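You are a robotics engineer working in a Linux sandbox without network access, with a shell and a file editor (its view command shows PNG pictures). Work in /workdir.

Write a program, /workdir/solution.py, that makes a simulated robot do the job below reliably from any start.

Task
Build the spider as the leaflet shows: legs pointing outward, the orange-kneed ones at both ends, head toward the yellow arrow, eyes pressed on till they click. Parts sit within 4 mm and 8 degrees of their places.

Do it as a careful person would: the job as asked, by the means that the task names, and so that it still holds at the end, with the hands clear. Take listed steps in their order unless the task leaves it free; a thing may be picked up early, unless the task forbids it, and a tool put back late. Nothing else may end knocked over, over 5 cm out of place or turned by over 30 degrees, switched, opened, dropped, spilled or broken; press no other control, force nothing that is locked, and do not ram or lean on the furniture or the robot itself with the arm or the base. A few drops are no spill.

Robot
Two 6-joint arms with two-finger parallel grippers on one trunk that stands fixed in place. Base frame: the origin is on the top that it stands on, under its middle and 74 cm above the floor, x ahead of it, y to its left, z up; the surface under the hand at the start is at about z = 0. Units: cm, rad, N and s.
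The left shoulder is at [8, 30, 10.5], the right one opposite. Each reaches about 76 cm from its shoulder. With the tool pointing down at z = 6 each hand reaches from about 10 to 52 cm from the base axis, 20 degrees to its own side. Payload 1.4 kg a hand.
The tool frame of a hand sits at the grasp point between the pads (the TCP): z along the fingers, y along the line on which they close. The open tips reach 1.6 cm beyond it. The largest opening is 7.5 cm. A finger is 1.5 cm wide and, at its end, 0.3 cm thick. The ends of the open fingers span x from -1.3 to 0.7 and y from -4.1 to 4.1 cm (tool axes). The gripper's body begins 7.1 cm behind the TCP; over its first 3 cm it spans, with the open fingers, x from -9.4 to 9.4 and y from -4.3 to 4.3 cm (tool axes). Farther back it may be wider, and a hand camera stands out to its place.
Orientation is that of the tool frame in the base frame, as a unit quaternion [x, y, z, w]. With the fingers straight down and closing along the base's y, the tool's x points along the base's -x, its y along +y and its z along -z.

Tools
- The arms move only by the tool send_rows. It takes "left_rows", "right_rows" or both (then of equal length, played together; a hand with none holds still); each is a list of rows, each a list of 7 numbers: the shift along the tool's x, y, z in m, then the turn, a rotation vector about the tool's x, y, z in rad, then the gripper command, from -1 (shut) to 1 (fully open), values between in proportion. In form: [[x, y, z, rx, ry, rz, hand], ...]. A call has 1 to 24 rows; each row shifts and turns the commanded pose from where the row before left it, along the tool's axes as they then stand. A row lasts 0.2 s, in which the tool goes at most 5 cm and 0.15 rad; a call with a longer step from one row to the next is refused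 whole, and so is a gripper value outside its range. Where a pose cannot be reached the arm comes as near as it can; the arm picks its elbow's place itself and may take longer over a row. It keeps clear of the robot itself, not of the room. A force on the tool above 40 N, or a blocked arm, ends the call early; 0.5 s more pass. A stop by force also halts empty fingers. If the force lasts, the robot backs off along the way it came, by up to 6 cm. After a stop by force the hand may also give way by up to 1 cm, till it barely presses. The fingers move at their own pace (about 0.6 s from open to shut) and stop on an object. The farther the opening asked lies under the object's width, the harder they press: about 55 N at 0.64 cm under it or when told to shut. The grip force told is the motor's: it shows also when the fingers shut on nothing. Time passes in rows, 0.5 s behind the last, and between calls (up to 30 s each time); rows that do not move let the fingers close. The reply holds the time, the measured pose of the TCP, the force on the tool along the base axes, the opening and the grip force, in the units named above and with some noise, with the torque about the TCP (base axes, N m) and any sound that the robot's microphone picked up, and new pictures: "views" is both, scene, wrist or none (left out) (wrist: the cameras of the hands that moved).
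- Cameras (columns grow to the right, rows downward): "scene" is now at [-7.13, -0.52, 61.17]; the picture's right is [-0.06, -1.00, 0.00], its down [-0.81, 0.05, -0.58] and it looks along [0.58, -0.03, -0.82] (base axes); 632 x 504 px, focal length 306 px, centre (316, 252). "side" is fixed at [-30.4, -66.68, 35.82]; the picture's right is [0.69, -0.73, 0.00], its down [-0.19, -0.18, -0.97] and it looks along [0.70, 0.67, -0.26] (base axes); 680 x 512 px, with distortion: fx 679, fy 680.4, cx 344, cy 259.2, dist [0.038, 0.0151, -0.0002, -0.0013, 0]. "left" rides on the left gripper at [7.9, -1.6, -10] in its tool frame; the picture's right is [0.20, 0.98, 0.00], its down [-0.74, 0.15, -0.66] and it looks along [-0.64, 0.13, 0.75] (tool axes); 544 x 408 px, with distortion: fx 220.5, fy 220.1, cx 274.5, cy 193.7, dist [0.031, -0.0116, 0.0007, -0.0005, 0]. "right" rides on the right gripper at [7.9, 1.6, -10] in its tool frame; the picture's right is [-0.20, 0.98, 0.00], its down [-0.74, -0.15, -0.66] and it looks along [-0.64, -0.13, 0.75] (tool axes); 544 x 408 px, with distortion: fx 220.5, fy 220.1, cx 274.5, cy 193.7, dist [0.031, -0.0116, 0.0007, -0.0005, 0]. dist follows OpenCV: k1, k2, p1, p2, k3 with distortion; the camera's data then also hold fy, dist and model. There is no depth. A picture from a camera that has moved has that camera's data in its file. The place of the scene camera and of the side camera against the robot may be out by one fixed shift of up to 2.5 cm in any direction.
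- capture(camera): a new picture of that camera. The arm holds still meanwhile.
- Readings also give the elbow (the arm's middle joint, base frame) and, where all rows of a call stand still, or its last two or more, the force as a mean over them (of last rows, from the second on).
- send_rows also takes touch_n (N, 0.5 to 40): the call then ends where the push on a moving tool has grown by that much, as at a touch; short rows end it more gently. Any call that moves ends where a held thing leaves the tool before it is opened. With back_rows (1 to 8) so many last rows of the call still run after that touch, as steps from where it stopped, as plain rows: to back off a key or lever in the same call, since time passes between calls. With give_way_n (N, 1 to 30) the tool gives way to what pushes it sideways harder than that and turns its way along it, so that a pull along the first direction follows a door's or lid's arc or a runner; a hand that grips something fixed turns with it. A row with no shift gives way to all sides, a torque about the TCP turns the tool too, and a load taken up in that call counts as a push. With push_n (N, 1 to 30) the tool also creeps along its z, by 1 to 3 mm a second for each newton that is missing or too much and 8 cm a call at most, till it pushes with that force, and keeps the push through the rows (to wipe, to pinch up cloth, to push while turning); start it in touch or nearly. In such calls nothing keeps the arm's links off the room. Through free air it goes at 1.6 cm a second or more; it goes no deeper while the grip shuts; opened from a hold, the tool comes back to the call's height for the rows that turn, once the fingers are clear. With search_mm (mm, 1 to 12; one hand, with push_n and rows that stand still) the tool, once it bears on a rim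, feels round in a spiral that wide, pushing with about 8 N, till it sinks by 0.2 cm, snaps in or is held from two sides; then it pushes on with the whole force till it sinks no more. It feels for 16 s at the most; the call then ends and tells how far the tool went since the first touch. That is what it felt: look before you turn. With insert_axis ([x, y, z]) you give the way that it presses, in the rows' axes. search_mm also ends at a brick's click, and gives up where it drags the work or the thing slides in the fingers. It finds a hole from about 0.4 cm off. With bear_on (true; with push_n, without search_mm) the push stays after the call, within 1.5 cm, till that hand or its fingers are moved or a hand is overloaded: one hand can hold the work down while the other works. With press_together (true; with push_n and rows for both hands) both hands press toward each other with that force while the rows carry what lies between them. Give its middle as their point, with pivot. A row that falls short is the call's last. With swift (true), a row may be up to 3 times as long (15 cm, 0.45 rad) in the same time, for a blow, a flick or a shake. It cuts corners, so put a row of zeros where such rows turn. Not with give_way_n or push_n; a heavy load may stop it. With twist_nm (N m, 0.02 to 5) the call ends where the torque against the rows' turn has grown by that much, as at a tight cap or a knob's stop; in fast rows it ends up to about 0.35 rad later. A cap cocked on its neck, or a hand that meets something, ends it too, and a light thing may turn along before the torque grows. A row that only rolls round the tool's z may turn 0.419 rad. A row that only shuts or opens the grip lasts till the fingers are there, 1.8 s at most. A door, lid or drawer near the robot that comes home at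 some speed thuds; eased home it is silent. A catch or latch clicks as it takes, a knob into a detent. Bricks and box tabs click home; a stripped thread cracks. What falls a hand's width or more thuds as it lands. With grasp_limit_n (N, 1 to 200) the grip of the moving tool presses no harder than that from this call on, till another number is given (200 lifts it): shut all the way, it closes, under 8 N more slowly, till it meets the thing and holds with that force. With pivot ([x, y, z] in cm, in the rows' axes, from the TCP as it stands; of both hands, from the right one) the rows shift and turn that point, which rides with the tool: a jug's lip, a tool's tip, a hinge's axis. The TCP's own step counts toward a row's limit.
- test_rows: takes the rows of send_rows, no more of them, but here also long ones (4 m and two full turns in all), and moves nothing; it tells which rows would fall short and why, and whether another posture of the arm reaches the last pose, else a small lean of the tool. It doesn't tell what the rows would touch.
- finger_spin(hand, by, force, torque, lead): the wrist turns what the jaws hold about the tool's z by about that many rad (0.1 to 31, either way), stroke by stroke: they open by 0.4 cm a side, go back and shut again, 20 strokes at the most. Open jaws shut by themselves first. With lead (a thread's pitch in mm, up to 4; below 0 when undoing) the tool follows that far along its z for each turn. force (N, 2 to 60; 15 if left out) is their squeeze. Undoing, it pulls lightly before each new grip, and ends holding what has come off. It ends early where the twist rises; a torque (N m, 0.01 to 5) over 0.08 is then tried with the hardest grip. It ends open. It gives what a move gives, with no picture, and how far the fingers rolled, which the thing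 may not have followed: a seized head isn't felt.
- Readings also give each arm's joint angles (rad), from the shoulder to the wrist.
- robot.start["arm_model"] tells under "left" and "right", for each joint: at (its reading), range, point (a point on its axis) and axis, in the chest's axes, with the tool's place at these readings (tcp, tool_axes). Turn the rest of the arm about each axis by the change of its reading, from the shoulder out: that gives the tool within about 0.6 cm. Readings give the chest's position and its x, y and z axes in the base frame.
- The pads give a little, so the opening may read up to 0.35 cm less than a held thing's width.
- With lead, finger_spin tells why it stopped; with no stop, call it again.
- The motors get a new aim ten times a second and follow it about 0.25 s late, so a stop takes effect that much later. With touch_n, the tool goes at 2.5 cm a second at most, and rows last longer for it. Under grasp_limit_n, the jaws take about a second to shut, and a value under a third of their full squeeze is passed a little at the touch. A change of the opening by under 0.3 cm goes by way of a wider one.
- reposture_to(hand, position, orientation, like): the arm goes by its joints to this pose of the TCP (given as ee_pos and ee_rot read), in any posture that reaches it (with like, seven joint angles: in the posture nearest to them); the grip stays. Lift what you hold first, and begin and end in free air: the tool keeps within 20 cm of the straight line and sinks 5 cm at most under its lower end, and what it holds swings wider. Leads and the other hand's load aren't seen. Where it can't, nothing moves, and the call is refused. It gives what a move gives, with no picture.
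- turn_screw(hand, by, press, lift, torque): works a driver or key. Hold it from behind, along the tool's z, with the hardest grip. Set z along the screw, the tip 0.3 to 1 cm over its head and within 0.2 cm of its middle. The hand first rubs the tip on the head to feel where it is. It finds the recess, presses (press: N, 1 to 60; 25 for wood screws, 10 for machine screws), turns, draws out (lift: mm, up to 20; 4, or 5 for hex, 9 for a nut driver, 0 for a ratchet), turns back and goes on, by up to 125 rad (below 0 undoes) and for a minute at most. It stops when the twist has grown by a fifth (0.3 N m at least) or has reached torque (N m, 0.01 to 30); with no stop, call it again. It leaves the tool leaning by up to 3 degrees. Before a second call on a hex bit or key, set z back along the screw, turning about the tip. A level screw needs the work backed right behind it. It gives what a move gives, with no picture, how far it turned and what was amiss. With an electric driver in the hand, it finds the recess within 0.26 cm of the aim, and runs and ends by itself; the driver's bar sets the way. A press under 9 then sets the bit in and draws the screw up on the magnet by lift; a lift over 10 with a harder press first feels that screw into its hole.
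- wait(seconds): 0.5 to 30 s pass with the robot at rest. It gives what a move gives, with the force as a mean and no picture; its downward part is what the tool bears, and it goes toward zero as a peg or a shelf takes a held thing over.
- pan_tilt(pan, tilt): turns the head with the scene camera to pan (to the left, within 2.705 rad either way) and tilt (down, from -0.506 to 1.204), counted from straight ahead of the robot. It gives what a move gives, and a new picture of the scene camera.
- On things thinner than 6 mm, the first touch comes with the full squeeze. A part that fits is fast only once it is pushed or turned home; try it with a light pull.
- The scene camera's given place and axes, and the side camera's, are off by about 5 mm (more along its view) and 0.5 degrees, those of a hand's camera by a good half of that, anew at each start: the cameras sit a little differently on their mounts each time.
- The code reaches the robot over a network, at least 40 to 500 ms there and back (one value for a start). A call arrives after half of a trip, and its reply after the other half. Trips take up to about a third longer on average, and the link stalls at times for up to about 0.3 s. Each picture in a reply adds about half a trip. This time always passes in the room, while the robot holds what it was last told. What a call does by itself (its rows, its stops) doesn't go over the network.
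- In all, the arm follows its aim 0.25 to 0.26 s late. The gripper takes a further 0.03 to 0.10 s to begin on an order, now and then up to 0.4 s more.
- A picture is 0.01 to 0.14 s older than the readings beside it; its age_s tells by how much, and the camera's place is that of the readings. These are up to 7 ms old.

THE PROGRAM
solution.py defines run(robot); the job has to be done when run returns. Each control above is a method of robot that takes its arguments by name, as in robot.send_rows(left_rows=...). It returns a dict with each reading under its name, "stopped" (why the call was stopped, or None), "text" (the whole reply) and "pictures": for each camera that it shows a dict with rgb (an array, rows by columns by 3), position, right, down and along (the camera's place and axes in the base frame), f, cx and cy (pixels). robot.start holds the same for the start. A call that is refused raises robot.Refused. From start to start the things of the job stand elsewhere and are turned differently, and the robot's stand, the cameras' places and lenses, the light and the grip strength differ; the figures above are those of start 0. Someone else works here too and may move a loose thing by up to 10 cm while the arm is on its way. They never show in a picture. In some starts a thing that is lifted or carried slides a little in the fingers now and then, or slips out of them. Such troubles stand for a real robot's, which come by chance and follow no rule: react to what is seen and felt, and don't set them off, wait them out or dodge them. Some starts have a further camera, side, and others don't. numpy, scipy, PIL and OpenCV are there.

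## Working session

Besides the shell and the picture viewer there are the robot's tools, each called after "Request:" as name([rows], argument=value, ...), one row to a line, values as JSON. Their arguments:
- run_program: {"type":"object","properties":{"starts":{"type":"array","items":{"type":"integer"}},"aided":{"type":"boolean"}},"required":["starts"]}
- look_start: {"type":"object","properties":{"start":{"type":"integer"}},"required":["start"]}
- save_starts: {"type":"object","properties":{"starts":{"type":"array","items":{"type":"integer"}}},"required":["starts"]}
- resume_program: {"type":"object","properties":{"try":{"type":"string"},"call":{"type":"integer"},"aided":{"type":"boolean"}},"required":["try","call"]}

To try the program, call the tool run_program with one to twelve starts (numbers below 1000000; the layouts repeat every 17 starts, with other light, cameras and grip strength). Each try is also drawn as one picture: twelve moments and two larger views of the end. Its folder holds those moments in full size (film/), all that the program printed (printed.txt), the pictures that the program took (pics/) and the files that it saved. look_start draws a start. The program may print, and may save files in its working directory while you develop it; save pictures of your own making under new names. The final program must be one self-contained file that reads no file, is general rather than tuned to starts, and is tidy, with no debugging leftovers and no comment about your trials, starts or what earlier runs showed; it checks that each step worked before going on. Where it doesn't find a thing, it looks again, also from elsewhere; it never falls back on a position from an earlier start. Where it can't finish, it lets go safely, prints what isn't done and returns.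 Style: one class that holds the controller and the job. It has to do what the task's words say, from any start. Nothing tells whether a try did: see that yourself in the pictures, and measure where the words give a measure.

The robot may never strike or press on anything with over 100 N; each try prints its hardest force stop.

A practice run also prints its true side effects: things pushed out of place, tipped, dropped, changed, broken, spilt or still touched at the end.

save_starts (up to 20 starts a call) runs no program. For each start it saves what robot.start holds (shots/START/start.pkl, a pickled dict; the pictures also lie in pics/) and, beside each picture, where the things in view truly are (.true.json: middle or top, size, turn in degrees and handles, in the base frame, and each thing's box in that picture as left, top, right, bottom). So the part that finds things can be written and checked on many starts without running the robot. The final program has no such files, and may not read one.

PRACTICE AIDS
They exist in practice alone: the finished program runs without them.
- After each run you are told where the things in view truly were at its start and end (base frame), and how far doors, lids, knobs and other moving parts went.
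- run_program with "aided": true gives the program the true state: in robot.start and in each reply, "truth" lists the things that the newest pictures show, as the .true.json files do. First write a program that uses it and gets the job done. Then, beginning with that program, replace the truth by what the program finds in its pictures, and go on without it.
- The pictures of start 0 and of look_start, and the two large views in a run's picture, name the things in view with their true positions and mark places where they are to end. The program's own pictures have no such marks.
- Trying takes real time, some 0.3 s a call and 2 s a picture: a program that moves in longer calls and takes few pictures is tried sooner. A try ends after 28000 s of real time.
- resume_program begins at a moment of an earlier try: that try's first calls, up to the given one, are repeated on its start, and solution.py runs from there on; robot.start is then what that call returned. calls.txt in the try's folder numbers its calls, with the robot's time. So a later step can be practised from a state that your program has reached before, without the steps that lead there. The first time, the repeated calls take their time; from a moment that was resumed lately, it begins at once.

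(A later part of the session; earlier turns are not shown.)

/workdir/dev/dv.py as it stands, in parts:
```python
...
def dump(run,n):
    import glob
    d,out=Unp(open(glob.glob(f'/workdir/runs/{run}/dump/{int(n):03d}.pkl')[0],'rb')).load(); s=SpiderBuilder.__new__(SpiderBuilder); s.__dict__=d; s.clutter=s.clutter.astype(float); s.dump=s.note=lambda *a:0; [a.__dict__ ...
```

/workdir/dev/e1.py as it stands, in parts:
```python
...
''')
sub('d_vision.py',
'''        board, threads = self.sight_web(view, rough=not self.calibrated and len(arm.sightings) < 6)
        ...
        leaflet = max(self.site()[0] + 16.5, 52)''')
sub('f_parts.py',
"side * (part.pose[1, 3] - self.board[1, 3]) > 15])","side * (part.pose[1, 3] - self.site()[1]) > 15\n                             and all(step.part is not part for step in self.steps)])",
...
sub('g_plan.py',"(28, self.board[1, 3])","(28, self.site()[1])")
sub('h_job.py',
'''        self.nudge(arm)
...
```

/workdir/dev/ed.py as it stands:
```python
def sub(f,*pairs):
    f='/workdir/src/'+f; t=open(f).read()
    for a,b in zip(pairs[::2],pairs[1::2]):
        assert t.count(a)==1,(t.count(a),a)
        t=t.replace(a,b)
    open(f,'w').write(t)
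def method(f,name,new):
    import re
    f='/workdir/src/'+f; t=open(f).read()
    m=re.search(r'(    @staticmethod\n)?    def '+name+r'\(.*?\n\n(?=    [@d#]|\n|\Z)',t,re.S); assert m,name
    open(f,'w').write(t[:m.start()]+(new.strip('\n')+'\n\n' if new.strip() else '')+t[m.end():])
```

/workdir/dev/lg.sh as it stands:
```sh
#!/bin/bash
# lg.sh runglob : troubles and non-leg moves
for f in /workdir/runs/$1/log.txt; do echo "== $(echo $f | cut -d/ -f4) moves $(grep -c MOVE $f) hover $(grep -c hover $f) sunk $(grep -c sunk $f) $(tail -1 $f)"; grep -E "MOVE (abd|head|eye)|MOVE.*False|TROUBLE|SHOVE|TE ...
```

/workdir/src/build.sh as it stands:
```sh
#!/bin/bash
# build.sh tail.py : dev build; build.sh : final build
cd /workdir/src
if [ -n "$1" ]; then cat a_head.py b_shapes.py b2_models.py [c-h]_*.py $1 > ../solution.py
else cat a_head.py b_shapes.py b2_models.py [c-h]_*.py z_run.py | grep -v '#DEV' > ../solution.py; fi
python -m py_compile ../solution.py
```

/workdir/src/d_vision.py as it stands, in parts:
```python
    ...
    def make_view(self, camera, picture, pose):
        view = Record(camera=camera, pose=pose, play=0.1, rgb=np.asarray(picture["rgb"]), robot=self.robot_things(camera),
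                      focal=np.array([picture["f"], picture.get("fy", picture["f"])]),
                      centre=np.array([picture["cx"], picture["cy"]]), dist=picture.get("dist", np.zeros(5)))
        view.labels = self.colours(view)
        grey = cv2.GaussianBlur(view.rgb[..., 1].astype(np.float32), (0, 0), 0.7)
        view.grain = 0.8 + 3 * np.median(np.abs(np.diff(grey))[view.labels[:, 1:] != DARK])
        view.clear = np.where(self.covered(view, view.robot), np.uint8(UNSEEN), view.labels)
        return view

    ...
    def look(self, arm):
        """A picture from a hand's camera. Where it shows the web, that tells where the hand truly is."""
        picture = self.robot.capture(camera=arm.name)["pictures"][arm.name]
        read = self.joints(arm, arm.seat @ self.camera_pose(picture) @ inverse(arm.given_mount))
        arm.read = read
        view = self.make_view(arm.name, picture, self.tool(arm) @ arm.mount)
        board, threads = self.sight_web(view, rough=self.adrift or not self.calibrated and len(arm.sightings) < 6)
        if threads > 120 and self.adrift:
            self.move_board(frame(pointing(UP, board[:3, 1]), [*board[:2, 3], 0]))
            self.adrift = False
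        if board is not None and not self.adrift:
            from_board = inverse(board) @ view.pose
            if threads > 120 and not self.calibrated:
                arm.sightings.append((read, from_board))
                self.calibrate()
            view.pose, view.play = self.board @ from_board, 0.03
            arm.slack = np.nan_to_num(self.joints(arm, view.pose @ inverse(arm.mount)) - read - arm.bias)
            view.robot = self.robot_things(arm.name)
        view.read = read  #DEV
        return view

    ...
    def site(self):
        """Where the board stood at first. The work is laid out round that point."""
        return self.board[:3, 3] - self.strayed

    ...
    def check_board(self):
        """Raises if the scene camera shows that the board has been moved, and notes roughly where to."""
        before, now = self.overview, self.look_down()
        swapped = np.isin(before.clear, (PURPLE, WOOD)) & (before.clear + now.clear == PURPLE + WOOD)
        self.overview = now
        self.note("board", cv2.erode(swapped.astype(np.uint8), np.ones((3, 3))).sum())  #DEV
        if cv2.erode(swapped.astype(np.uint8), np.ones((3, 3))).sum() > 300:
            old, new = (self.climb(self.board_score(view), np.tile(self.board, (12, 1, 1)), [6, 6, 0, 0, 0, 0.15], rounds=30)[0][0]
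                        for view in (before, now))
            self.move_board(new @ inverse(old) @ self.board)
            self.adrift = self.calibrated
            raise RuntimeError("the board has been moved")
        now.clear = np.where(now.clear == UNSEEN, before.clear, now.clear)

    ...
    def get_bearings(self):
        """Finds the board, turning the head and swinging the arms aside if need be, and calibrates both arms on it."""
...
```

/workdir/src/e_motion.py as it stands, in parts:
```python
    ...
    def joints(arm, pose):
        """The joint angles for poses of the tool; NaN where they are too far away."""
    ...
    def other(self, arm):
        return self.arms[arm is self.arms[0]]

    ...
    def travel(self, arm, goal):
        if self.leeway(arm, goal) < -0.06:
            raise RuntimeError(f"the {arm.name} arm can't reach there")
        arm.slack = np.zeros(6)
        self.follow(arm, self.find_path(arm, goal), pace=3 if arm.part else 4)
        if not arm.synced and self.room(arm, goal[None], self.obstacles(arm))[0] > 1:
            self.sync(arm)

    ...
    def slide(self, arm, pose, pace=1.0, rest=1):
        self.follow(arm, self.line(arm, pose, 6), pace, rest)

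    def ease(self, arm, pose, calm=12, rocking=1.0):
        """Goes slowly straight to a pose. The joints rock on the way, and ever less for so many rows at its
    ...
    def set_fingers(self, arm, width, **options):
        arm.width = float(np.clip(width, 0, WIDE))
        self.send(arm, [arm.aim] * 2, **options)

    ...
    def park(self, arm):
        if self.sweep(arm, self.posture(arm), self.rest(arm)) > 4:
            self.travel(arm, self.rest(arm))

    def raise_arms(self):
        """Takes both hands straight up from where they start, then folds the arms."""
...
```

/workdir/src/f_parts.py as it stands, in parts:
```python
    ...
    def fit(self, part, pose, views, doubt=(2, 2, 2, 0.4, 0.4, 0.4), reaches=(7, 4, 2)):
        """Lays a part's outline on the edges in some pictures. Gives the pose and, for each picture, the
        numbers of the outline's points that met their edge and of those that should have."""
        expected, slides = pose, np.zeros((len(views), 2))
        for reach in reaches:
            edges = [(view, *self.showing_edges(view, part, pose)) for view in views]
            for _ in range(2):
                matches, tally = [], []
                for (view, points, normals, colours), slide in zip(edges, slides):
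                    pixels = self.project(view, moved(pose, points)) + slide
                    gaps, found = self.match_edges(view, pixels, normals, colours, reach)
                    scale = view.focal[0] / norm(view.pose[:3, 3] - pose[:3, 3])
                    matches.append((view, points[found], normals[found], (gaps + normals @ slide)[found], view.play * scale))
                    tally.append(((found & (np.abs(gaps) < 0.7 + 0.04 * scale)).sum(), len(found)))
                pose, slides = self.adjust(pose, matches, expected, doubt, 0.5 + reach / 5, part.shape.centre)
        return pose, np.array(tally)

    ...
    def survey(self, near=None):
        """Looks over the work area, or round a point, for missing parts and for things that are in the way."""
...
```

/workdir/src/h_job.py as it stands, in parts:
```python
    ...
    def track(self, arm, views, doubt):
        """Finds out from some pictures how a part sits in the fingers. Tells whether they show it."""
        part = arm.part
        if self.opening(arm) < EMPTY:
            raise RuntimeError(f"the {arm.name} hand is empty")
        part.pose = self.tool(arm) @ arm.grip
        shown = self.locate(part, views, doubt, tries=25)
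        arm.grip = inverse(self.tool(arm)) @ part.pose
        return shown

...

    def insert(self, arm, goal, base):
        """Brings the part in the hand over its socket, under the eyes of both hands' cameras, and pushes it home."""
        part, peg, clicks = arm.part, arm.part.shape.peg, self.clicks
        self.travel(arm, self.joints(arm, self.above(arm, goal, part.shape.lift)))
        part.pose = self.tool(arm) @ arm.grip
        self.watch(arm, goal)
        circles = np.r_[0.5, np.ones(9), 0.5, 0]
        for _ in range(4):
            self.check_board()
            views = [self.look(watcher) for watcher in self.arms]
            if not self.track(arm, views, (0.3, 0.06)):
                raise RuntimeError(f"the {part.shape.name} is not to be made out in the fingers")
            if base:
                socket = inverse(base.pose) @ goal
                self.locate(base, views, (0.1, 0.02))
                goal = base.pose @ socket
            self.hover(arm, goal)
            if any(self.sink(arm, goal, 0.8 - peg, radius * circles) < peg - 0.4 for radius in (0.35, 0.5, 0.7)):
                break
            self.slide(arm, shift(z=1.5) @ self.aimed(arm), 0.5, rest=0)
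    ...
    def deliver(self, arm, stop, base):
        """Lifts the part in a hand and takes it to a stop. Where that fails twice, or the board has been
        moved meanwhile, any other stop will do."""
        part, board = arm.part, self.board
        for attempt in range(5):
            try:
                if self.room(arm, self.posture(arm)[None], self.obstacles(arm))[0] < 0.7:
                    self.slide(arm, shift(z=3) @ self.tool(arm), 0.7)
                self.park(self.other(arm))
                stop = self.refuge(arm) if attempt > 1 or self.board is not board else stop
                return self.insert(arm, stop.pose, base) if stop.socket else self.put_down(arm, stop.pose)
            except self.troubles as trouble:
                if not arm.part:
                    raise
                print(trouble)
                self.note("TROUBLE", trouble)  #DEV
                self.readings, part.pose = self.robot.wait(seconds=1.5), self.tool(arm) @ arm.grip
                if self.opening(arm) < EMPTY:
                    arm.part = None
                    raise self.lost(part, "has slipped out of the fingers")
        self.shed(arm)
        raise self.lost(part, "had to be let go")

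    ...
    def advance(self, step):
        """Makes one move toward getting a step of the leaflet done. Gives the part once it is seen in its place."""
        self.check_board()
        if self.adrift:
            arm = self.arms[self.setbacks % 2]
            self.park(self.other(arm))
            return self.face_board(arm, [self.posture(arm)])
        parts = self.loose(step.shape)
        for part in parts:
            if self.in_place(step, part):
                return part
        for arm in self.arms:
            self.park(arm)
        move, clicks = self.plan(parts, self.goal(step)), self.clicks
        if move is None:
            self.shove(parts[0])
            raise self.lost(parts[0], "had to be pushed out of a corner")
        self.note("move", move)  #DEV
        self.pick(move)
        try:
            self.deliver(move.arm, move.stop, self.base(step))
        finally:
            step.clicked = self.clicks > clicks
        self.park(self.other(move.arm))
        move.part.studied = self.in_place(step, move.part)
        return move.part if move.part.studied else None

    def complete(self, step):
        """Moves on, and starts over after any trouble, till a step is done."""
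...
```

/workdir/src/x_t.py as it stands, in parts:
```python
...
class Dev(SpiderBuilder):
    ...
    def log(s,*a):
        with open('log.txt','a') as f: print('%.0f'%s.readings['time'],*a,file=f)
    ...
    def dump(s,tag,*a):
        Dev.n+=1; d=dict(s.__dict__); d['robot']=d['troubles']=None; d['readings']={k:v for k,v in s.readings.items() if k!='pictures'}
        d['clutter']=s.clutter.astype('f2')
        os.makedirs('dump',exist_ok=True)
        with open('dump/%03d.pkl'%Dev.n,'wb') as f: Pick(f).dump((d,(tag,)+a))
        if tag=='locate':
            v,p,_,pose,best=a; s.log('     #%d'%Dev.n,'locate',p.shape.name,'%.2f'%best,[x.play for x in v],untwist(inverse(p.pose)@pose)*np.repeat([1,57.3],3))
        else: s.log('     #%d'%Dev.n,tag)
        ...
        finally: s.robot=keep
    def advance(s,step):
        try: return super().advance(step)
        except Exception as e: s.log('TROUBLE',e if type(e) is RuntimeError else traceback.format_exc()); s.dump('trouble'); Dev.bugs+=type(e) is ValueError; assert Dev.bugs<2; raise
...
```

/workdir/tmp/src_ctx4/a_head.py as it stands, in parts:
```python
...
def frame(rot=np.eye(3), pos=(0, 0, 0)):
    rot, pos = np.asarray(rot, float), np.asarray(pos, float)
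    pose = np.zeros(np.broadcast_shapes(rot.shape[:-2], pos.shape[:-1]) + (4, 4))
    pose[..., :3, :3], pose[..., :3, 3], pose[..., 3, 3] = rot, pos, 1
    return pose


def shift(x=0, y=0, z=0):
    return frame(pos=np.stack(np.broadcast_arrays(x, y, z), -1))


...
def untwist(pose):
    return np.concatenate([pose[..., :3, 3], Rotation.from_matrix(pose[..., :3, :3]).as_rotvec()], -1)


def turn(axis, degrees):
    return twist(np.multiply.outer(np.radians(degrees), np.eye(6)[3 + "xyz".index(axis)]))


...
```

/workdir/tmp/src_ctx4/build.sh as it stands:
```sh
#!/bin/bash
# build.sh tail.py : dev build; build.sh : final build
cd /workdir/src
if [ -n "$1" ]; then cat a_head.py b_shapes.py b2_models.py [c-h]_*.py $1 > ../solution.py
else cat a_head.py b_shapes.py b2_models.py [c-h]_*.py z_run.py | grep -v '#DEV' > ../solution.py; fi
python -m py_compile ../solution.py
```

Request:
run_program(starts=[32], aided=true)

```text
start 32: the program ran to its end; ended at 4608 s after 1904 calls; force stops 0; side effects: none; picture: runs/030_start32/film.png
truly, at the start (base frame, cm): web board middle [39.4, -1.4, 2.6], turned -91.0 degrees; long spider leg middle [43.0, -32.3, 6.1], turned -1.0 degrees; long spider leg middle [43.1, -28.4, 6.1], turned -3.0 degrees; short spider leg middle [41.5, -36.5, 5.5], turned -1.0 degrees; short spider leg middle [41.8, -23.9, 5.5], turned -1.0 degrees; short spider leg middle [42.9, 22.1, 5.5], turned 0.0 degrees; short spider leg middle [42.9, 30.5, 5.5], turned 0.0 degrees; long spider leg middle [44.2, 26.3, 6.1], turned 0.0 degrees; long spider leg middle [44.2, 34.7, 6.1], turned 0.0 degrees; spider abdomen middle [29.7, -33.8, 4.8], turned 7.0 degrees; spider head middle [30.9, 32.4, 3.8], turned 48.0 degrees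; spider eye middle [23.7, 17.8, 1.0], turned 8.0 degrees; spider eye middle [27.7, 18.3, 0.8], turned -167.0 degrees; parts stand middle [37.7, 28.3, 2.4], turned -90.0 degrees; parts stand middle [36.5, -30.0, 2.4], turned -91.0 degrees; yellow plug middle [34.9, -46.0, 0.7], turned 176.0 degrees
truly, at the end (base frame, cm): web board middle [37.1, -1.5, 2.6], turned -91.0 degrees; long spider leg middle [53.7, -4.0, 2.0], turned -35.0 degrees; long spider leg middle [47.3, -6.5, 2.2], turned -16.0 degrees; short spider leg middle [41.5, -36.5, 5.5], turned -1.0 degrees; short spider leg middle [41.8, -23.9, 5.5], turned -1.0 degrees; short spider leg middle [43.9, 22.2, 5.5], turned 5.0 degrees; short spider leg middle [44.5, 29.7, 5.5], turned -4.0 degrees; long spider leg middle [56.2, 38.9, 0.6], turned -60.0 degrees; long spider leg middle [40.7, 35.7, 2.5], turned 3.0 degrees; spider abdomen middle [47.4, 17.7, 2.7], turned -39.0 degrees; spider head middle [32.2, 33.0, 3.8], turned 63.0 degrees; spider eye middle [23.7, 17.8, 1.0], turned 8.0 degrees; spider eye middle [27.7, 18.0, 0.8], turned -170.0 degrees; parts stand middle [36.5, -30.0, 2.4], turned -91.0 degrees; yellow plug middle [34.9, -46.0, 0.7], turned 176.0 degrees; green plug middle [26.5, -48.0, 0.7], turned 176.0 degrees
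truly, parts that move: brown prop box lid flap turns from 90 (shut) to 0 (open) degrees: 0 at the start, 0 to 0 on the way, 0 at the end
the long leg is no longer where it was
the long leg is no longer where it was
the long leg is no longer where it was
the long leg is no longer where it was
the long leg is no longer where it was
the long leg is no longer where it was
the long leg lies where no hand can get at it
no long leg is to be seen
the long leg is no longer where it was
the long leg is no longer where it was
the long leg has escaped the fingers
the long leg has escaped the fingers
the long leg is no longer where it was
the long leg doesn't find its socket
the long leg doesn't find its socket
there is no place to put the long leg down
there is no place to put the long leg down
there is no place to put the long leg down
the long leg had to be let go
the long leg is no longer where it was
```

```bash
cd /workdir/dev; ./lg.sh '030*'; grep -hE " board |BOARD|locate" ../runs/030*/log.txt | cut -c1-140| head -30
```

```text
== 030_start32 moves 19 hover 50 sunk 47 
304 abdomen right 15.1 w5.7 [28.9 -34.2 3.1] tilt 0 > [16.6 3.8 1.6 ] tool 15>15 False
385 abdomen left 1.8 w5.7 [16.7 4.0 1.8] tilt 0 > [48.1 -1.3 3.4] tool 30>30 True
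561 TROUBLE the long leg is no longer where it was
698 TROUBLE the long leg is no longer where it was
1084 TROUBLE the long leg is no longer where it was
1186 TROUBLE the long leg is no longer where it was
1273 long leg left 46.1 w1.2 [42.1 -4.4 2.3] tilt 89 > [36.3 34.9 4.8 ] tool 43>71 False
1312 TROUBLE the long leg is no longer where it was
1373 long leg left 51.5 w1.2 [43.4 -1.1 2.2] tilt 89 > [36.3 34.9 4.8 ] tool 44>71 False
1413 TROUBLE the long leg is no longer where it was
1572 TROUBLE the long leg lies where no hand can get at it
1743 TROUBLE no long leg is to be seen
1944 long leg right 84.9 w1.2 [43.5 -0.7 2.2 ] tilt 90 > [29.2 -5.6 2.5] tool 16>16 False
2200 long leg left 41.1 w1.2 [29.1 -5.2 2.2] tilt 93 > [36.3 34.9 4.8 ] tool 49>71 False
2695 TROUBLE the long leg is no longer where it was
2848 TROUBLE the long leg is no longer where it was
2964 long leg right 78.1 w1.2 [41.7 -3.0 2.2] tilt 95 > [27.4 -5.1 2.5] tool 23>14 False
3024 TROUBLE the long leg has escaped the fingers
3250 TROUBLE the long leg has escaped the fingers
3446 long leg left 50.6 w1.2 [37.4 -6.3 2.2] tilt 89 > [36.3 34.9 4.8 ] tool 43>71 False
3880 TROUBLE the long leg is no longer where it was
4045 long leg left 41.0 w1.2 [40.5 -5.7 3.4] tilt 98 > [36.3 34.9 4.8 ] tool 47>77 False
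4252 TROUBLE the long leg doesn't find its socket
4429 TROUBLE the long leg doesn't find its socket
4438 TROUBLE there is no place to put the long leg down
4443 TROUBLE there is no place to put the long leg down
4447 TROUBLE there is no place to put the long leg down
4457 TROUBLE the long leg had to be let go
4568 long leg left 51.6 w1.2 [43.9 -18.5 1.9] tilt 67 > [19.2 -15.6 0.9] tool 37>16 False
4607 TROUBLE the long leg is no longer where it was
 raise RuntimeError(f"the {step.shape.name} can't be put in its place")
RuntimeError: the long leg can't be put in its place
265    board 263
320    board 69
320      #3 locate abdomen 0.84 [0.1] [-0.03 -0.   -0.04 -0.24  0.33  0.42]
341      #4 locate abdomen 0.78 [0.1] [ 0.09 -0.14 -0.08  0.15 -0.81 -0.48]
395      #6 locate abdomen 0.74 [0.1] [ 0.27  0.18  0.22  0.23 -2.77 -0.03]
422      #7 locate abdomen 0.80 [0.1, 0.1] [-0.22 -0.24 -0.3  -1.08  3.69 -0.91]
458      #8 locate abdomen 0.78 [0.1, 0.1] [ 0.08  0.16 -0.19 -1.37  0.06  0.43]
461 BOARD [38.24 -1.29  0.   -0.   -0.   -1.58] [38.24 -1.29  0.  ]
474      #9 locate long leg 0.86 [0.1] [ 0.01  0.03  0.06  0.33  0.15 -0.62]
495      #10 locate long leg 0.88 [0.1, 0.1] [-0.07  0.04  0.   -0.2   0.04  0.88]
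527      #11 locate long leg 0.15 [0.1, 0.1] [ 0.19  0.5   0.04 -1.44 -1.84 -5.56]
617      #17 locate long leg 0.87 [0.1] [ 0.01 -0.02  0.03  0.25  0.08 -0.01]
637      #18 locate long leg 0.82 [0.1, 0.1] [-0.   -0.01 -0.1   0.32  0.52  0.25]
665      #19 locate long leg 0.16 [0.1, 0.1] [-0.08  0.52 -0.43  1.06  2.15 -3.61]
799      #28 locate long leg 0.86 [0.1] [-0.08  0.01  0.14 -0.76  0.34 -0.03]
826      #29 locate long leg 0.76 [0.1, 0.1] [ 0.12  0.05  0.   -0.48 -0.3  -1.98]
851      #30 locate long leg 0.42 [0.1, 0.1] [ -0.08   0.29  -0.83 -10.69   2.78   5.83]
999      #35 locate long leg 0.85 [0.1] [-0.07  0.01  0.1  -0.64  0.16  0.11]
1022      #36 locate long leg 0.78 [0.1, 0.1] [ 0.11  0.1   0.06  0.26 -0.46 -1.33]
1050      #37 locate long leg 0.22 [0.1, 0.1] [ 0.22  0.18 -0.66 -6.25 -0.05  0.74]
1186      #46 locate long leg 0.27 [0.1] [-0.58 -0.69 -0.28  2.06  0.41  8.79]
1312      #52 locate long leg 0.38 [0.1] [ 0.27  0.15 -0.16 -7.65  0.79 -0.34]
1413      #57 locate long leg 0.31 [0.1] [-0.19  0.   -0.23 -0.86  1.86  0.44]
1983      #90 locate long leg 0.57 [0.1] [-0.12  0.1   0.03 -1.03  0.53 -0.1 ]
2001      #91 locate long leg 0.80 [0.1] [-0.03  0.12 -0.31 -0.64 -1.5  -0.45]
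2218      #98 locate long leg 0.81 [0.1] [-0.03  0.11 -0.    0.35  0.29 -0.15]
2252      #99 locate long leg 0.86 [0.1, 0.1] [-0.15 -0.    0.12  0.82  0.16  0.13]
2299      #100 locate long leg 0.89 [0.1, 0.1] [ 0.19 -0.16  0.2   0.07  0.02 -0.08]
2484      #107 locate long leg 0.86 [0.1] [-0.03 -0.05  0.03  0.22 -0.03  0.07]
2507      #108 locate long leg 0.83 [0.1, 0.1] [-0.06  0.06  0.11  0.56  0.24  1.13]
```

```bash
cd /workdir/runs; cat 02[2-8]*/log.txt | grep -E "locate" | grep -oE "locate [a-z]+|\[0\.[0-9]+, 0\.[0-9]+\]" | awk '/locate/{n=$2;next}{print n,$0}' | sort | uniq -c; grep -E "locate.*\[0.1, 0.1\]" 02[2-8]*/log.txt | cut -c1-75; grep -n "grip\|tool" 030_start32/calls.txt | head -0; sed -n 120,140p 030_start32/calls.txt | cut -c1-150
```

```text
     64 abdomen [0.03, 0.03]
     28 abdomen [0.1, 0.1]
    102 eye [0.03, 0.03]
      1 eye [0.1, 0.03]
    115 head [0.03, 0.03]
      3 head [0.03, 0.1]
      1 head [0.1, 0.03]
    225 long [0.03, 0.03]
      4 long [0.03, 0.1]
      2 long [0.1, 0.1]
    226 short [0.03, 0.03]
      2 short [0.1, 0.1]
022_start43/log.txt:729      #22 locate short leg 0.80 [0.1, 0.1] [ 0.01 -0
022_start43/log.txt:755      #23 locate short leg 0.76 [0.1, 0.1] [ 0.06  0
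022_start43/log.txt:878      #28 locate long leg 0.73 [0.1, 0.1] [-0.01 -0.
022_start43/log.txt:909      #29 locate long leg 0.83 [0.1, 0.1] [-0.08 -0.
025_start32/log.txt:447      #11 locate abdomen 0.72 [0.1, 0.1] [ 0.03 -0.2
025_start32/log.txt:480      #12 locate abdomen 0.85 [0.1, 0.1] [-0.12 -0.1
025_start32/log.txt:547      #15 locate abdomen 0.75 [0.1, 0.1] [-0.1   0.0
025_start32/log.txt:575      #16 locate abdomen 0.82 [0.1, 0.1] [-0.05 -0.2
025_start32/log.txt:644      #19 locate abdomen 0.73 [0.1, 0.1] [-0.04 -0.0
025_start32/log.txt:668      #20 locate abdomen 0.83 [0.1, 0.1] [-0.25 -0.0
025_start32/log.txt:725      #23 locate abdomen 0.74 [0.1, 0.1] [-0.05 -0.1
025_start32/log.txt:760      #24 locate abdomen 0.73 [0.1, 0.1] [-0.08 -0.1
025_start32/log.txt:824      #27 locate abdomen 0.72 [0.1, 0.1] [-0.06 -0.0
025_start32/log.txt:855      #28 locate abdomen 0.85 [0.1, 0.1] [-0.06  0.0
025_start32/log.txt:920      #31 locate abdomen 0.77 [0.1, 0.1] [-0.01 -0.0
025_start32/log.txt:956      #32 locate abdomen 0.81 [0.1, 0.1] [-0.31 -0.2
025_start32/log.txt:1016      #35 locate abdomen 0.76 [0.1, 0.1] [ 0.05  0.
025_start32/log.txt:1044      #36 locate abdomen 0.82 [0.1, 0.1] [-0.42  0.
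025_start32/log.txt:1111      #39 locate abdomen 0.77 [0.1, 0.1] [-0.08 -0.
025_start32/log.txt:1139      #40 locate abdomen 0.18 [0.1, 0.1] [ 0.4  -0.
025_start32/log.txt:1746      #63 locate abdomen 0.71 [0.1, 0.1] [-0.01 -0.
025_start32/log.txt:1773      #64 locate abdomen 0.85 [0.1, 0.1] [-0.33  0.
025_start32/log.txt:1835      #67 locate abdomen 0.75 [0.1, 0.1] [-0.18 -0.
025_start32/log.txt:1870      #68 locate abdomen 0.78 [0.1, 0.1] [-0.39 -0.
025_start32/log.txt:1936      #71 locate abdomen 0.75 [0.1, 0.1] [-0.12 -0.
025_start32/log.txt:1971      #72 locate abdomen 0.83 [0.1, 0.1] [-0.26  0.
025_start32/log.txt:2033      #75 locate abdomen 0.75 [0.1, 0.1] [-0.06 -0.
025_start32/log.txt:2060      #76 locate abdomen 0.82 [0.1, 0.1] [-0.08  0.
025_start32/log.txt:2133      #79 locate abdomen 0.77 [0.1, 0.1] [-0.09 -0.
025_start32/log.txt:2161      #80 locate abdomen 0.80 [0.1, 0.1] [-0.18  0.
025_start32/log.txt:2234      #83 locate abdomen 0.70 [0.1, 0.1] [ 0.08  0.
025_start32/log.txt:2264      #84 locate abdomen 0.15 [0.1, 0.1] [-0.08  1.
120 226.2 s capture
121 244.7 s send_rows
122 246.0 s send_rows
123 249.5 s send_rows
124 254.2 s send_rows
125 259.7 s send_rows
126 262.2 s send_rows
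127 265.2 s send_rows
128 265.4 s capture
129 268.9 s send_rows
130 271.2 s send_rows
131 271.4 s capture
132 277.3 s send_rows
133 278.2 s send_rows
134 278.4 s capture
135 284.1 s send_rows
136 287.4 s send_rows
137 287.6 s capture
138 302.9 s send_rows
139 304.0 s send_rows
140 312.3 s send_rows
```

```bash
cd /workdir/dev; python - <<'E'
from ed import *
sub('d_vision.py',".sum() > 300:",".sum() > 40:",
'view = Record(camera=camera, pose=pose, play=0.1, ','view = Record(camera=camera, pose=pose, on_web=False, ',
'view.pose, view.play = self.board @ from_board, 0.03','view.pose, view.on_web = self.board @ from_board, True')
sub('f_parts.py','''                    matches.append((view, points[found], normals[found], (gaps + normals @ slide)[found], view.play * scale))
''','''                    play = (0.03 if view.on_web else 0.1) * scale
                    matches.append((view, points[found], normals[found], (gaps + normals @ slide)[found], play))
''')
sub('x_dev.py','[x.play for x in v]','[int(x.on_web) for x in v]',
'''    def advance(s,step):
''','''    limit=3600
    def advance(s,step):
        assert s.readings['time']<s.limit
''')
sub('h_job.py','''        part, board = arm.part, self.board
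''','''        part = arm.part
''','attempt > 1 or self.board is not board else','attempt > 1 or self.adrift else',
'''            if not self.track(arm, views, (0.3, 0.06)):
''','''            self.adrift = stop.last and not any(view.on_web for view in views)
            if self.adrift:
                raise RuntimeError("the web is not where it was")
            if not self.track(arm, views, (0.3, 0.06)):
''',
'''    def insert(self, arm, goal, base):''','''    def insert(self, arm, stop, base):''',
'''        part, peg, clicks = arm.part, arm.part.shape.peg, self.clicks
''','''        part, peg, goal, clicks = arm.part, arm.part.shape.peg, stop.pose, self.clicks
''',"self.insert(arm, stop.pose, base)","self.insert(arm, stop, base)",
'''        self.park(self.other(move.arm))
''','''        self.park(self.other(move.arm))
        self.check_board()
''')
sub('../dev/dv.py',"return s,out[1:]","[setattr(v,'on_web',v.play<.05) for x in out[1:] if isinstance(x,list) for v in x if hasattr(v,'play')]; s.__dict__.setdefault('strayed',np.zeros(3)); return s,out[1:]")
E
cd ../src; cat x_dev.py - > x_t.py <<'E'
def push(s,a,b):
    arm=s.arms[0]; s.park(s.arms[1]); s.set_fingers(arm,0); B=frame(pos=s.board[:3,3])
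    P=lambda p:B@shift(*p)@turn('y',160)
    s.travel(arm,s.joints(arm,P((*a,12)))); s.ease(arm,P((*a,4.3)),calm=3); s.ease(arm,P((*b,4.3)),calm=2); s.slide(arm,P((*np.mean([a,b],0),5))); s.slide(arm,P((*np.mean([a,b],0),12)))
class D2(Dev):
    limit=900; k=0
    def face_board(s,arm,p):
        s.k+=1
        if s.k==14 and s.board[0,3]<36: push(s,(7,0),(-3,0)); s.park(s.arms[0])
        super().face_board(arm,p)
def run(robot):
    s=D2(robot); s.raise_arms(); s.get_bearings()
    try:
        if s.k<25: s.survey(); push(s,(7,0),(-7,0))
        for st in s.steps[:2]: s.complete(st); s.log('BOARD',untwist(s.board),s.site())
    except Exception: s.log(traceback.format_exc())
E
./build.sh x_t.py; rm -rf ../runs/030*/pics
```

```text
(no output)
```

Request:
run_program(starts=[32,37], aided=true)

```text
start 32: the program ran to its end; ended at 260 s after 128 calls; force stops 0; side effects: none; picture: runs/031_start32/film.png
truly, at the start (base frame, cm): web board middle [39.4, -1.4, 2.6], turned -91.0 degrees; long spider leg middle [43.0, -32.3, 6.1], turned -1.0 degrees; long spider leg middle [43.1, -28.4, 6.1], turned -3.0 degrees; short spider leg middle [41.5, -36.5, 5.5], turned -1.0 degrees; short spider leg middle [41.8, -23.9, 5.5], turned -1.0 degrees; short spider leg middle [42.9, 22.1, 5.5], turned 0.0 degrees; short spider leg middle [42.9, 30.5, 5.5], turned 0.0 degrees; long spider leg middle [44.2, 26.3, 6.1], turned 0.0 degrees; long spider leg middle [44.2, 34.7, 6.1], turned 0.0 degrees; spider abdomen middle [29.7, -33.8, 4.8], turned 7.0 degrees; spider head middle [30.9, 32.4, 3.8], turned 48.0 degrees; spider eye middle [23.7, 17.8, 1.0], turned 8.0 degrees; spider eye middle [27.7, 18.3, 0.8], turned -167.0 degrees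; parts stand middle [37.7, 28.3, 2.4], turned -90.0 degrees; parts stand middle [36.5, -30.0, 2.4], turned -91.0 degrees; yellow plug middle [34.9, -46.0, 0.7], turned 176.0 degrees
truly, at the end (base frame, cm): web board middle [39.4, -1.4, 2.6], turned -91.0 degrees; long spider leg middle [43.0, -32.3, 6.1], turned -1.0 degrees; long spider leg middle [43.1, -28.4, 6.1], turned -3.0 degrees; short spider leg middle [41.5, -36.5, 5.5], turned -1.0 degrees; short spider leg middle [41.8, -23.9, 5.5], turned -1.0 degrees; short spider leg middle [42.9, 22.1, 5.5], turned 0.0 degrees; short spider leg middle [42.9, 30.5, 5.5], turned 0.0 degrees; long spider leg middle [44.2, 26.3, 6.1], turned 0.0 degrees; long spider leg middle [44.2, 34.7, 6.1], turned 0.0 degrees; spider abdomen middle [29.7, -33.8, 4.8], turned 7.0 degrees; spider head middle [30.9, 32.4, 3.8], turned 48.0 degrees; spider eye middle [23.7, 17.8, 1.0], turned 8.0 degrees; spider eye middle [27.7, 18.3, 0.8], turned -167.0 degrees; parts stand middle [36.5, -30.0, 2.4], turned -91.0 degrees; parts stand middle [37.7, 28.3, 2.4], turned -90.0 degrees; yellow plug middle [34.9, -46.0, 0.7], turned 176.0 degrees

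start 37: the program ran to its end; ended at 728 s after 315 calls; force stops 0; side effects: none; picture: runs/031_start37/film.png
truly, at the start (base frame, cm): web board middle [33.8, -0.5, 2.6], turned -93.0 degrees; long spider leg middle [42.9, -31.4, 6.1], turned -6.0 degrees; long spider leg middle [43.4, -27.2, 6.1], turned -6.0 degrees; short spider leg middle [41.2, -35.4, 5.5], turned -6.0 degrees; short spider leg middle [42.5, -22.9, 5.5], turned -6.0 degrees; short spider leg middle [37.7, 22.1, 5.5], turned 2.0 degrees; short spider leg middle [37.3, 30.5, 5.5], turned 2.0 degrees; long spider leg middle [38.9, 26.3, 6.1], turned 2.0 degrees; long spider leg middle [38.5, 34.7, 6.1], turned 2.0 degrees; spider abdomen middle [29.1, -31.2, 4.8], turned 16.0 degrees; spider head middle [12.4, 33.4, 2.0], turned -121.0 degrees; spider eye middle [23.8, 22.0, 2.2], turned -115.0 degrees; spider eye middle [27.1, 16.2, 0.8], turned 114.0 degrees; parts stand middle [36.6, -28.6, 2.4], turned -96.0 degrees; parts stand middle [32.2, 28.1, 2.4], turned -88.0 degrees; yellow plug middle [34.9, -46.0, 0.7], turned 176.0 degrees
truly, at the end (base frame, cm): web board middle [31.3, -0.7, 2.6], turned -93.0 degrees; long spider leg middle [42.9, -31.4, 6.1], turned -6.0 degrees; long spider leg middle [43.4, -27.2, 6.1], turned -6.0 degrees; short spider leg middle [41.2, -35.4, 5.5], turned -6.0 degrees; short spider leg middle [42.5, -22.9, 5.5], turned -6.0 degrees; short spider leg middle [37.7, 22.1, 5.5], turned 2.0 degrees; short spider leg middle [37.3, 30.5, 5.5], turned 2.0 degrees; long spider leg middle [38.9, 26.3, 6.1], turned 2.0 degrees; long spider leg middle [39.3, -6.7, 6.5], turned -40.0 degrees; spider abdomen middle [41.5,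 -1.2, 5.4], turned -93.0 degrees; spider head middle [12.2, 33.3, 2.0], turned -119.0 degrees; spider eye middle [23.8, 22.0, 2.2], turned -115.0 degrees; spider eye middle [27.1, 16.2, 0.8], turned 114.0 degrees; parts stand middle [36.6, -28.6, 2.4], turned -96.0 degrees; yellow plug middle [34.9, -46.0, 0.7], turned 176.0 degrees; green plug middle [26.5, -48.0, 0.7], turned 176.0 degrees
truly, parts that move: brown prop box lid flap turns from 90 (shut) to 0 (open) degrees: 0 at the start, 0 to 0 on the way, 0 at the end; brown prop box left lid wing turns from 90 (shut) to 0 (open) degrees: 0 at the start, 0 to 0 on the way, 0 at the end
the board has been moved
```

```bash
cd /workdir/dev; ./lg.sh '031*'; grep -hE " board |BOARD|locate" ../runs/031*/log.txt | cut -c1-120| head -30
```

```text
== 031_start32 moves 0 hover 0 sunk 0 
 raise RuntimeError(f"the {arm.name} arm can't reach there")
RuntimeError: the left arm can't reach there
== 031_start37 moves 2 hover 5 sunk 4 728 BOARD [32.65 -0.76  0.   -0.   -0.   -1.62] [35.23 -0.7   0.  ]
591 abdomen right 14.9 w5.7 [30.4 -31.7 3.0] tilt 0 > [42.5 -1.2 3.4] tool 15>15 True
123    board 644
600      #13 locate abdomen 0.83 [1] [ 0.02 -0.16  0.   -0.65  0.34  0.08]
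621      #14 locate abdomen 0.85 [1, 1] [-0.01  0.14  0.02 -0.46  0.12  0.28]
650      #15 locate abdomen 0.85 [1, 1] [-0.02 -0.1   0.05 -0.78  0.13 -0.18]
653 BOARD [32.65 -0.76  0.   -0.   -0.   -1.62] [35.23 -0.7   0.  ]
665      #16 locate long leg 0.87 [0] [ 0.03 -0.    0.01  0.39 -0.11  0.03]
691      #17 locate long leg 0.87 [1, 1] [ 0.03 -0.02  0.05 -0.63  0.31 -0.71]
725      #18 locate long leg 0.86 [1, 1] [ 0.   -0.03  0.08 -0.09  0.2   0.88]
728 BOARD [32.65 -0.76  0.   -0.   -0.   -1.62] [35.23 -0.7   0.  ]
```

```bash
cd /workdir/dev; awk '$1<600' ../runs/031_start37/log.txt | cut -c1-100 | grep -v "leg . 0.[78]" | head -50; python - <<'E'
from ed import *
sub('x_t.py',"push(s,(7,0),(-7,0))","push(s,(6,0),(-8,0))","turn('y',160)","turn('y',160-p[0])")
E
../src/build.sh x_t.py
```

```text
123    board 644
338      #1 survey
338      identify eye 3 0.80 [25.1 22.1  2.1] tilt 0
338      identify eye 5 0.78 [28.4 16.2  0.8] tilt 100
338      identify abdomen 6 0.89 [ 30.5 -31.9   5.9] tilt 0
338      identify short leg 6 0.22 [ 45.2 -46.5   1.4] tilt 129
338      identify short leg 6 0.09 [14.6 35.1  2.1] tilt 87
338      identify short leg 6 0.16 [ 52.  -42.9   1.3] tilt 107
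338      identify short leg 6 0.27 [34.8 30.4  7.7] tilt 41
338      identify short leg 6 0.20 [13.3 27.4  6.4] tilt 54
338      identify short leg 6 0.12 [31.3 29.7  5.5] tilt 0
338      identify short leg 6 0.32 [42.8 28.9  5.2] tilt 37
338      identify head 6 0.36 [13.1 32.5  2.3] tilt 83
338      identify head 6 0.23 [ 47.  -43.8   1.2] tilt 33
338      identify head 6 0.23 [ 56.1 -44.2  -0.3] tilt 102
338      identify short leg 6 0.16 [13.4 32.4  3.9] tilt 116
338      identify short leg 6 0.29 [ 45.4 -47.    1.3] tilt 132
338      identify short leg 6 0.42 [35.8 30.1  5.9] tilt 86
338      identify short leg 6 0.13 [ 51.1 -43.1   1.5] tilt 121
338      identify short leg 6 0.24 [12.9 27.6  6.9] tilt 74
338      identify short leg 6 0.00 [41.4 32.4  5.4] tilt 65
338      identify short leg 6 0.11 [ 49.4 -41.9   2.7] tilt 107
338      identify head 6 0.35 [13.1 32.4  2.3] tilt 81
338      identify head 6 0.25 [ 47.5 -44.6   0.8] tilt 26
338      identify head 6 0.21 [ 55.7 -44.3   0.1] tilt 68
338      identify short leg 6 0.24 [ 45.2 -46.2   1.2] tilt 119
390      #2 study
390      identify short leg 3 0.16 [ 44.5 -45.5   1.7] tilt 117
390      identify short leg 3 0.16 [ 44.4 -45.5   1.8] tilt 116
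405      #3 study
405      identify short leg 5 0.18 [ 44.6 -45.7   1.5] tilt 119
405      identify short leg 5 0.19 [ 44.6 -45.6   1.6] tilt 120
405      identify short leg 6 0.11 [13.4 34.  -0.5] tilt 128
405      identify short leg 6 0.32 [35.1 30.4  7.4] tilt 42
425      #4 study
425      identify short leg 3 0.23 [34.6 30.5  7.8] tilt 50
425      identify short leg 3 0.17 [34.6 30.5  7.9] tilt 49
440      #5 study
440      identify short leg 5 0.12 [34.7 30.5  7.7] tilt 51
440      identify short leg 5 0.16 [34.5 30.5  8. ] tilt 50
440      identify head 6 0.35 [13.1 32.   2.5] tilt 78
458      #6 study
458      identify head 3 0.59 [12.7 32.5  2.4] tilt 80
458      identify head 3 0.62 [12.7 32.4  2.6] tilt 82
476      #7 study
476      identify head 5 0.64 [12.7 32.4  2.5] tilt 80
476      identify head 5 0.69 [12.7 32.5  2.5] tilt 80
476      identify short leg 6 0.25 [ 45.1 -47.    1.4] tilt 124
504      #8 study
504      identify short leg 3 0.23 [ 44.7 -48.9   1.3] tilt 126
```

Request:
run_program(starts=[32], aided=true)

```text
start 32: the program ran to its end; ended at 663 s after 309 calls; force stops 0; side effects: none; picture: runs/032_start32/film.png
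truly, at the start (base frame, cm): web board middle [39.4, -1.4, 2.6], turned -91.0 degrees; long spider leg middle [43.0, -32.3, 6.1], turned -1.0 degrees; long spider leg middle [43.1, -28.4, 6.1], turned -3.0 degrees; short spider leg middle [41.5, -36.5, 5.5], turned -1.0 degrees; short spider leg middle [41.8, -23.9, 5.5], turned -1.0 degrees; short spider leg middle [42.9, 22.1, 5.5], turned 0.0 degrees; short spider leg middle [42.9, 30.5, 5.5], turned 0.0 degrees; long spider leg middle [44.2, 26.3, 6.1], turned 0.0 degrees; long spider leg middle [44.2, 34.7, 6.1], turned 0.0 degrees; spider abdomen middle [29.7, -33.8, 4.8], turned 7.0 degrees; spider head middle [30.9, 32.4, 3.8], turned 48.0 degrees; spider eye middle [23.7, 17.8, 1.0], turned 8.0 degrees; spider eye middle [27.7, 18.3, 0.8], turned -167.0 degrees; parts stand middle [37.7, 28.3, 2.4], turned -90.0 degrees; parts stand middle [36.5, -30.0, 2.4], turned -91.0 degrees; yellow plug middle [34.9, -46.0, 0.7], turned 176.0 degrees
truly, at the end (base frame, cm): web board middle [33.8, -1.8, 2.6], turned -92.0 degrees; long spider leg middle [42.0, -7.5, 6.5], turned -37.0 degrees; long spider leg middle [43.1, -28.4, 6.1], turned -2.0 degrees; short spider leg middle [41.5, -36.5, 5.5], turned -1.0 degrees; short spider leg middle [41.8, -23.9, 5.5], turned -1.0 degrees; short spider leg middle [41.5, 18.7, 5.5], turned -4.0 degrees; short spider leg middle [42.0, 26.1, 5.5], turned -15.0 degrees; long spider leg middle [43.2, 22.8, 6.1], turned -4.0 degrees; long spider leg middle [37.5, 40.9, 0.6], turned 49.0 degrees; spider abdomen middle [44.0, -2.1, 5.4], turned -93.0 degrees; spider head middle [30.4, 30.0, 3.8], turned 43.0 degrees; spider eye middle [23.5, 17.1, 1.0], turned 16.0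 degrees; spider eye middle [27.1, 16.5, 0.8], turned -169.0 degrees; parts stand middle [36.8, 25.3, 2.4], turned -95.0 degrees; parts stand middle [36.5, -30.0, 2.4], turned -91.0 degrees; leaflet middle [67.5, 0.0, 13.3], turned -90.0 degrees
truly, parts that move: brown prop box lid flap turns from 90 (shut) to 0 (open) degrees: 0 at the start, 0 to 0 on the way, 0 at the end
the board has been moved
the long leg is not to be made out in the fingers
the long leg is not to be made out in the fingers
the long leg is not to be made out in the fingers
the long leg is not to be made out in the fingers
the long leg is not to be made out in the fingers
the long leg had to be let go
the long leg is no longer where it was
```

```bash
cd /workdir/dev; ./lg.sh '032*'; grep -hE " board |BOARD|locate" ../runs/032*/log.txt | cut -c1-120| head -30
```

```text
== 032_start32 moves 4 hover 6 sunk 4 663 BOARD [32.64 -1.76  0.   -0.   -0.   -1.6 ] [38.21 -1.28  0.  ]
271 TROUBLE the board has been moved
324 abdomen right 12.5 w5.7 [28.8 -34.3 3.0] tilt 0 > [42.5 -2. 3.4] tool 15>15 True
424 TROUBLE the long leg is not to be made out in the fingers
444 TROUBLE the long leg is not to be made out in the fingers
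464 TROUBLE the long leg is not to be made out in the fingers
482 TROUBLE the long leg is not to be made out in the fingers
498 TROUBLE the long leg is not to be made out in the fingers
508 TROUBLE the long leg had to be let go
556 TROUBLE the long leg is no longer where it was
271    board 1440
271 TROUBLE the board has been moved
333      #4 locate abdomen 0.86 [0] [-0.05  0.05  0.   -0.77  0.09  0.01]
354      #5 locate abdomen 0.83 [1, 1] [-0.12 -0.09  0.03 -0.69  0.32 -0.21]
383      #6 locate abdomen 0.83 [1, 1] [-0.03 -0.11  0.02 -0.98 -0.05  1.34]
386 BOARD [32.64 -1.76  0.   -0.   -0.   -1.6 ] [38.21 -1.28  0.  ]
399      #7 locate long leg 0.87 [0] [ 0.02  0.05  0.01  0.22  0.07 -0.67]
424      #8 locate long leg 0.16 [1, 1] [-0.75  0.59  1.72 11.4   1.86 -5.2 ]
444      #9 locate long leg 0.11 [1, 1] [-0.07  0.38  0.31  0.96 -0.86 -1.17]
464      #10 locate long leg 0.13 [0, 0] [  0.52  -0.14   0.91 -12.02   0.24  11.41]
482      #11 locate long leg 0.14 [0, 1] [ 2.14 -1.29  2.19 -5.58 -3.27  0.49]
498      #12 locate long leg 0.08 [0, 1] [-1.51  0.98 -0.9  11.55 11.45 -3.01]
556      #16 locate long leg 0.32 [1] [-0.04  1.16 -0.07  8.    0.01 -2.87]
594      #19 locate long leg 0.85 [1] [-0.08 -0.01  0.11 -0.31 -0.09 -0.08]
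622      #20 locate long leg 0.92 [1, 1] [-0.08  0.12 -0.02  0.02  0.49 -0.59]
658      #21 locate long leg 0.86 [1, 1] [-0.06 -0.    0.05  0.06  0.46  1.65]
663 BOARD [32.64 -1.76  0.   -0.   -0.   -1.6 ] [38.21 -1.28  0.  ]
```

```bash
cd /workdir/dev; awk '$1>385 && $1<450' ../runs/032_start32/log.txt | cut -c1-150; awk '$2>396 && $2<428' ../runs/032_start32/calls.txt; python w1.py 032_start32 11 7 8 9 10 11
```

```text
386 BOARD [32.64 -1.76  0.   -0.   -0.   -1.6 ] [38.21 -1.28  0.  ]
391 MOVE long leg left cost 1.1 w1.2 [36.23 34.98  4.94] tilt 0 > [35.61 -3.49  5.2 ] tool 30>30 True
399      #7 locate long leg 0.87 [0] [ 0.02  0.05  0.01  0.22  0.07 -0.67]
405    at grasp [ 0.11 -0.1  -0.03]
409    at grasp [ 0.08  0.07 -0.01]
410    grip 1.15 1.2
424      #8 locate long leg 0.16 [1, 1] [-0.75  0.59  1.72 11.4   1.86 -5.2 ]
424    TROUBLE the long leg is not to be made out in the fingers
444      #9 locate long leg 0.11 [1, 1] [-0.07  0.38  0.31  0.96 -0.86 -1.17]
444    TROUBLE the long leg is not to be made out in the fingers
185 399.1 s send_rows
186 399.2 s capture
187 399.6 s capture
188 405.2 s send_rows
189 408.7 s send_rows
190 410.0 s send_rows
191 412.3 s send_rows
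192 417.7 s send_rows
193 423.4 s send_rows
194 424.4 s send_rows
195 424.6 s capture
196 424.9 s capture
197 425.2 s capture
```

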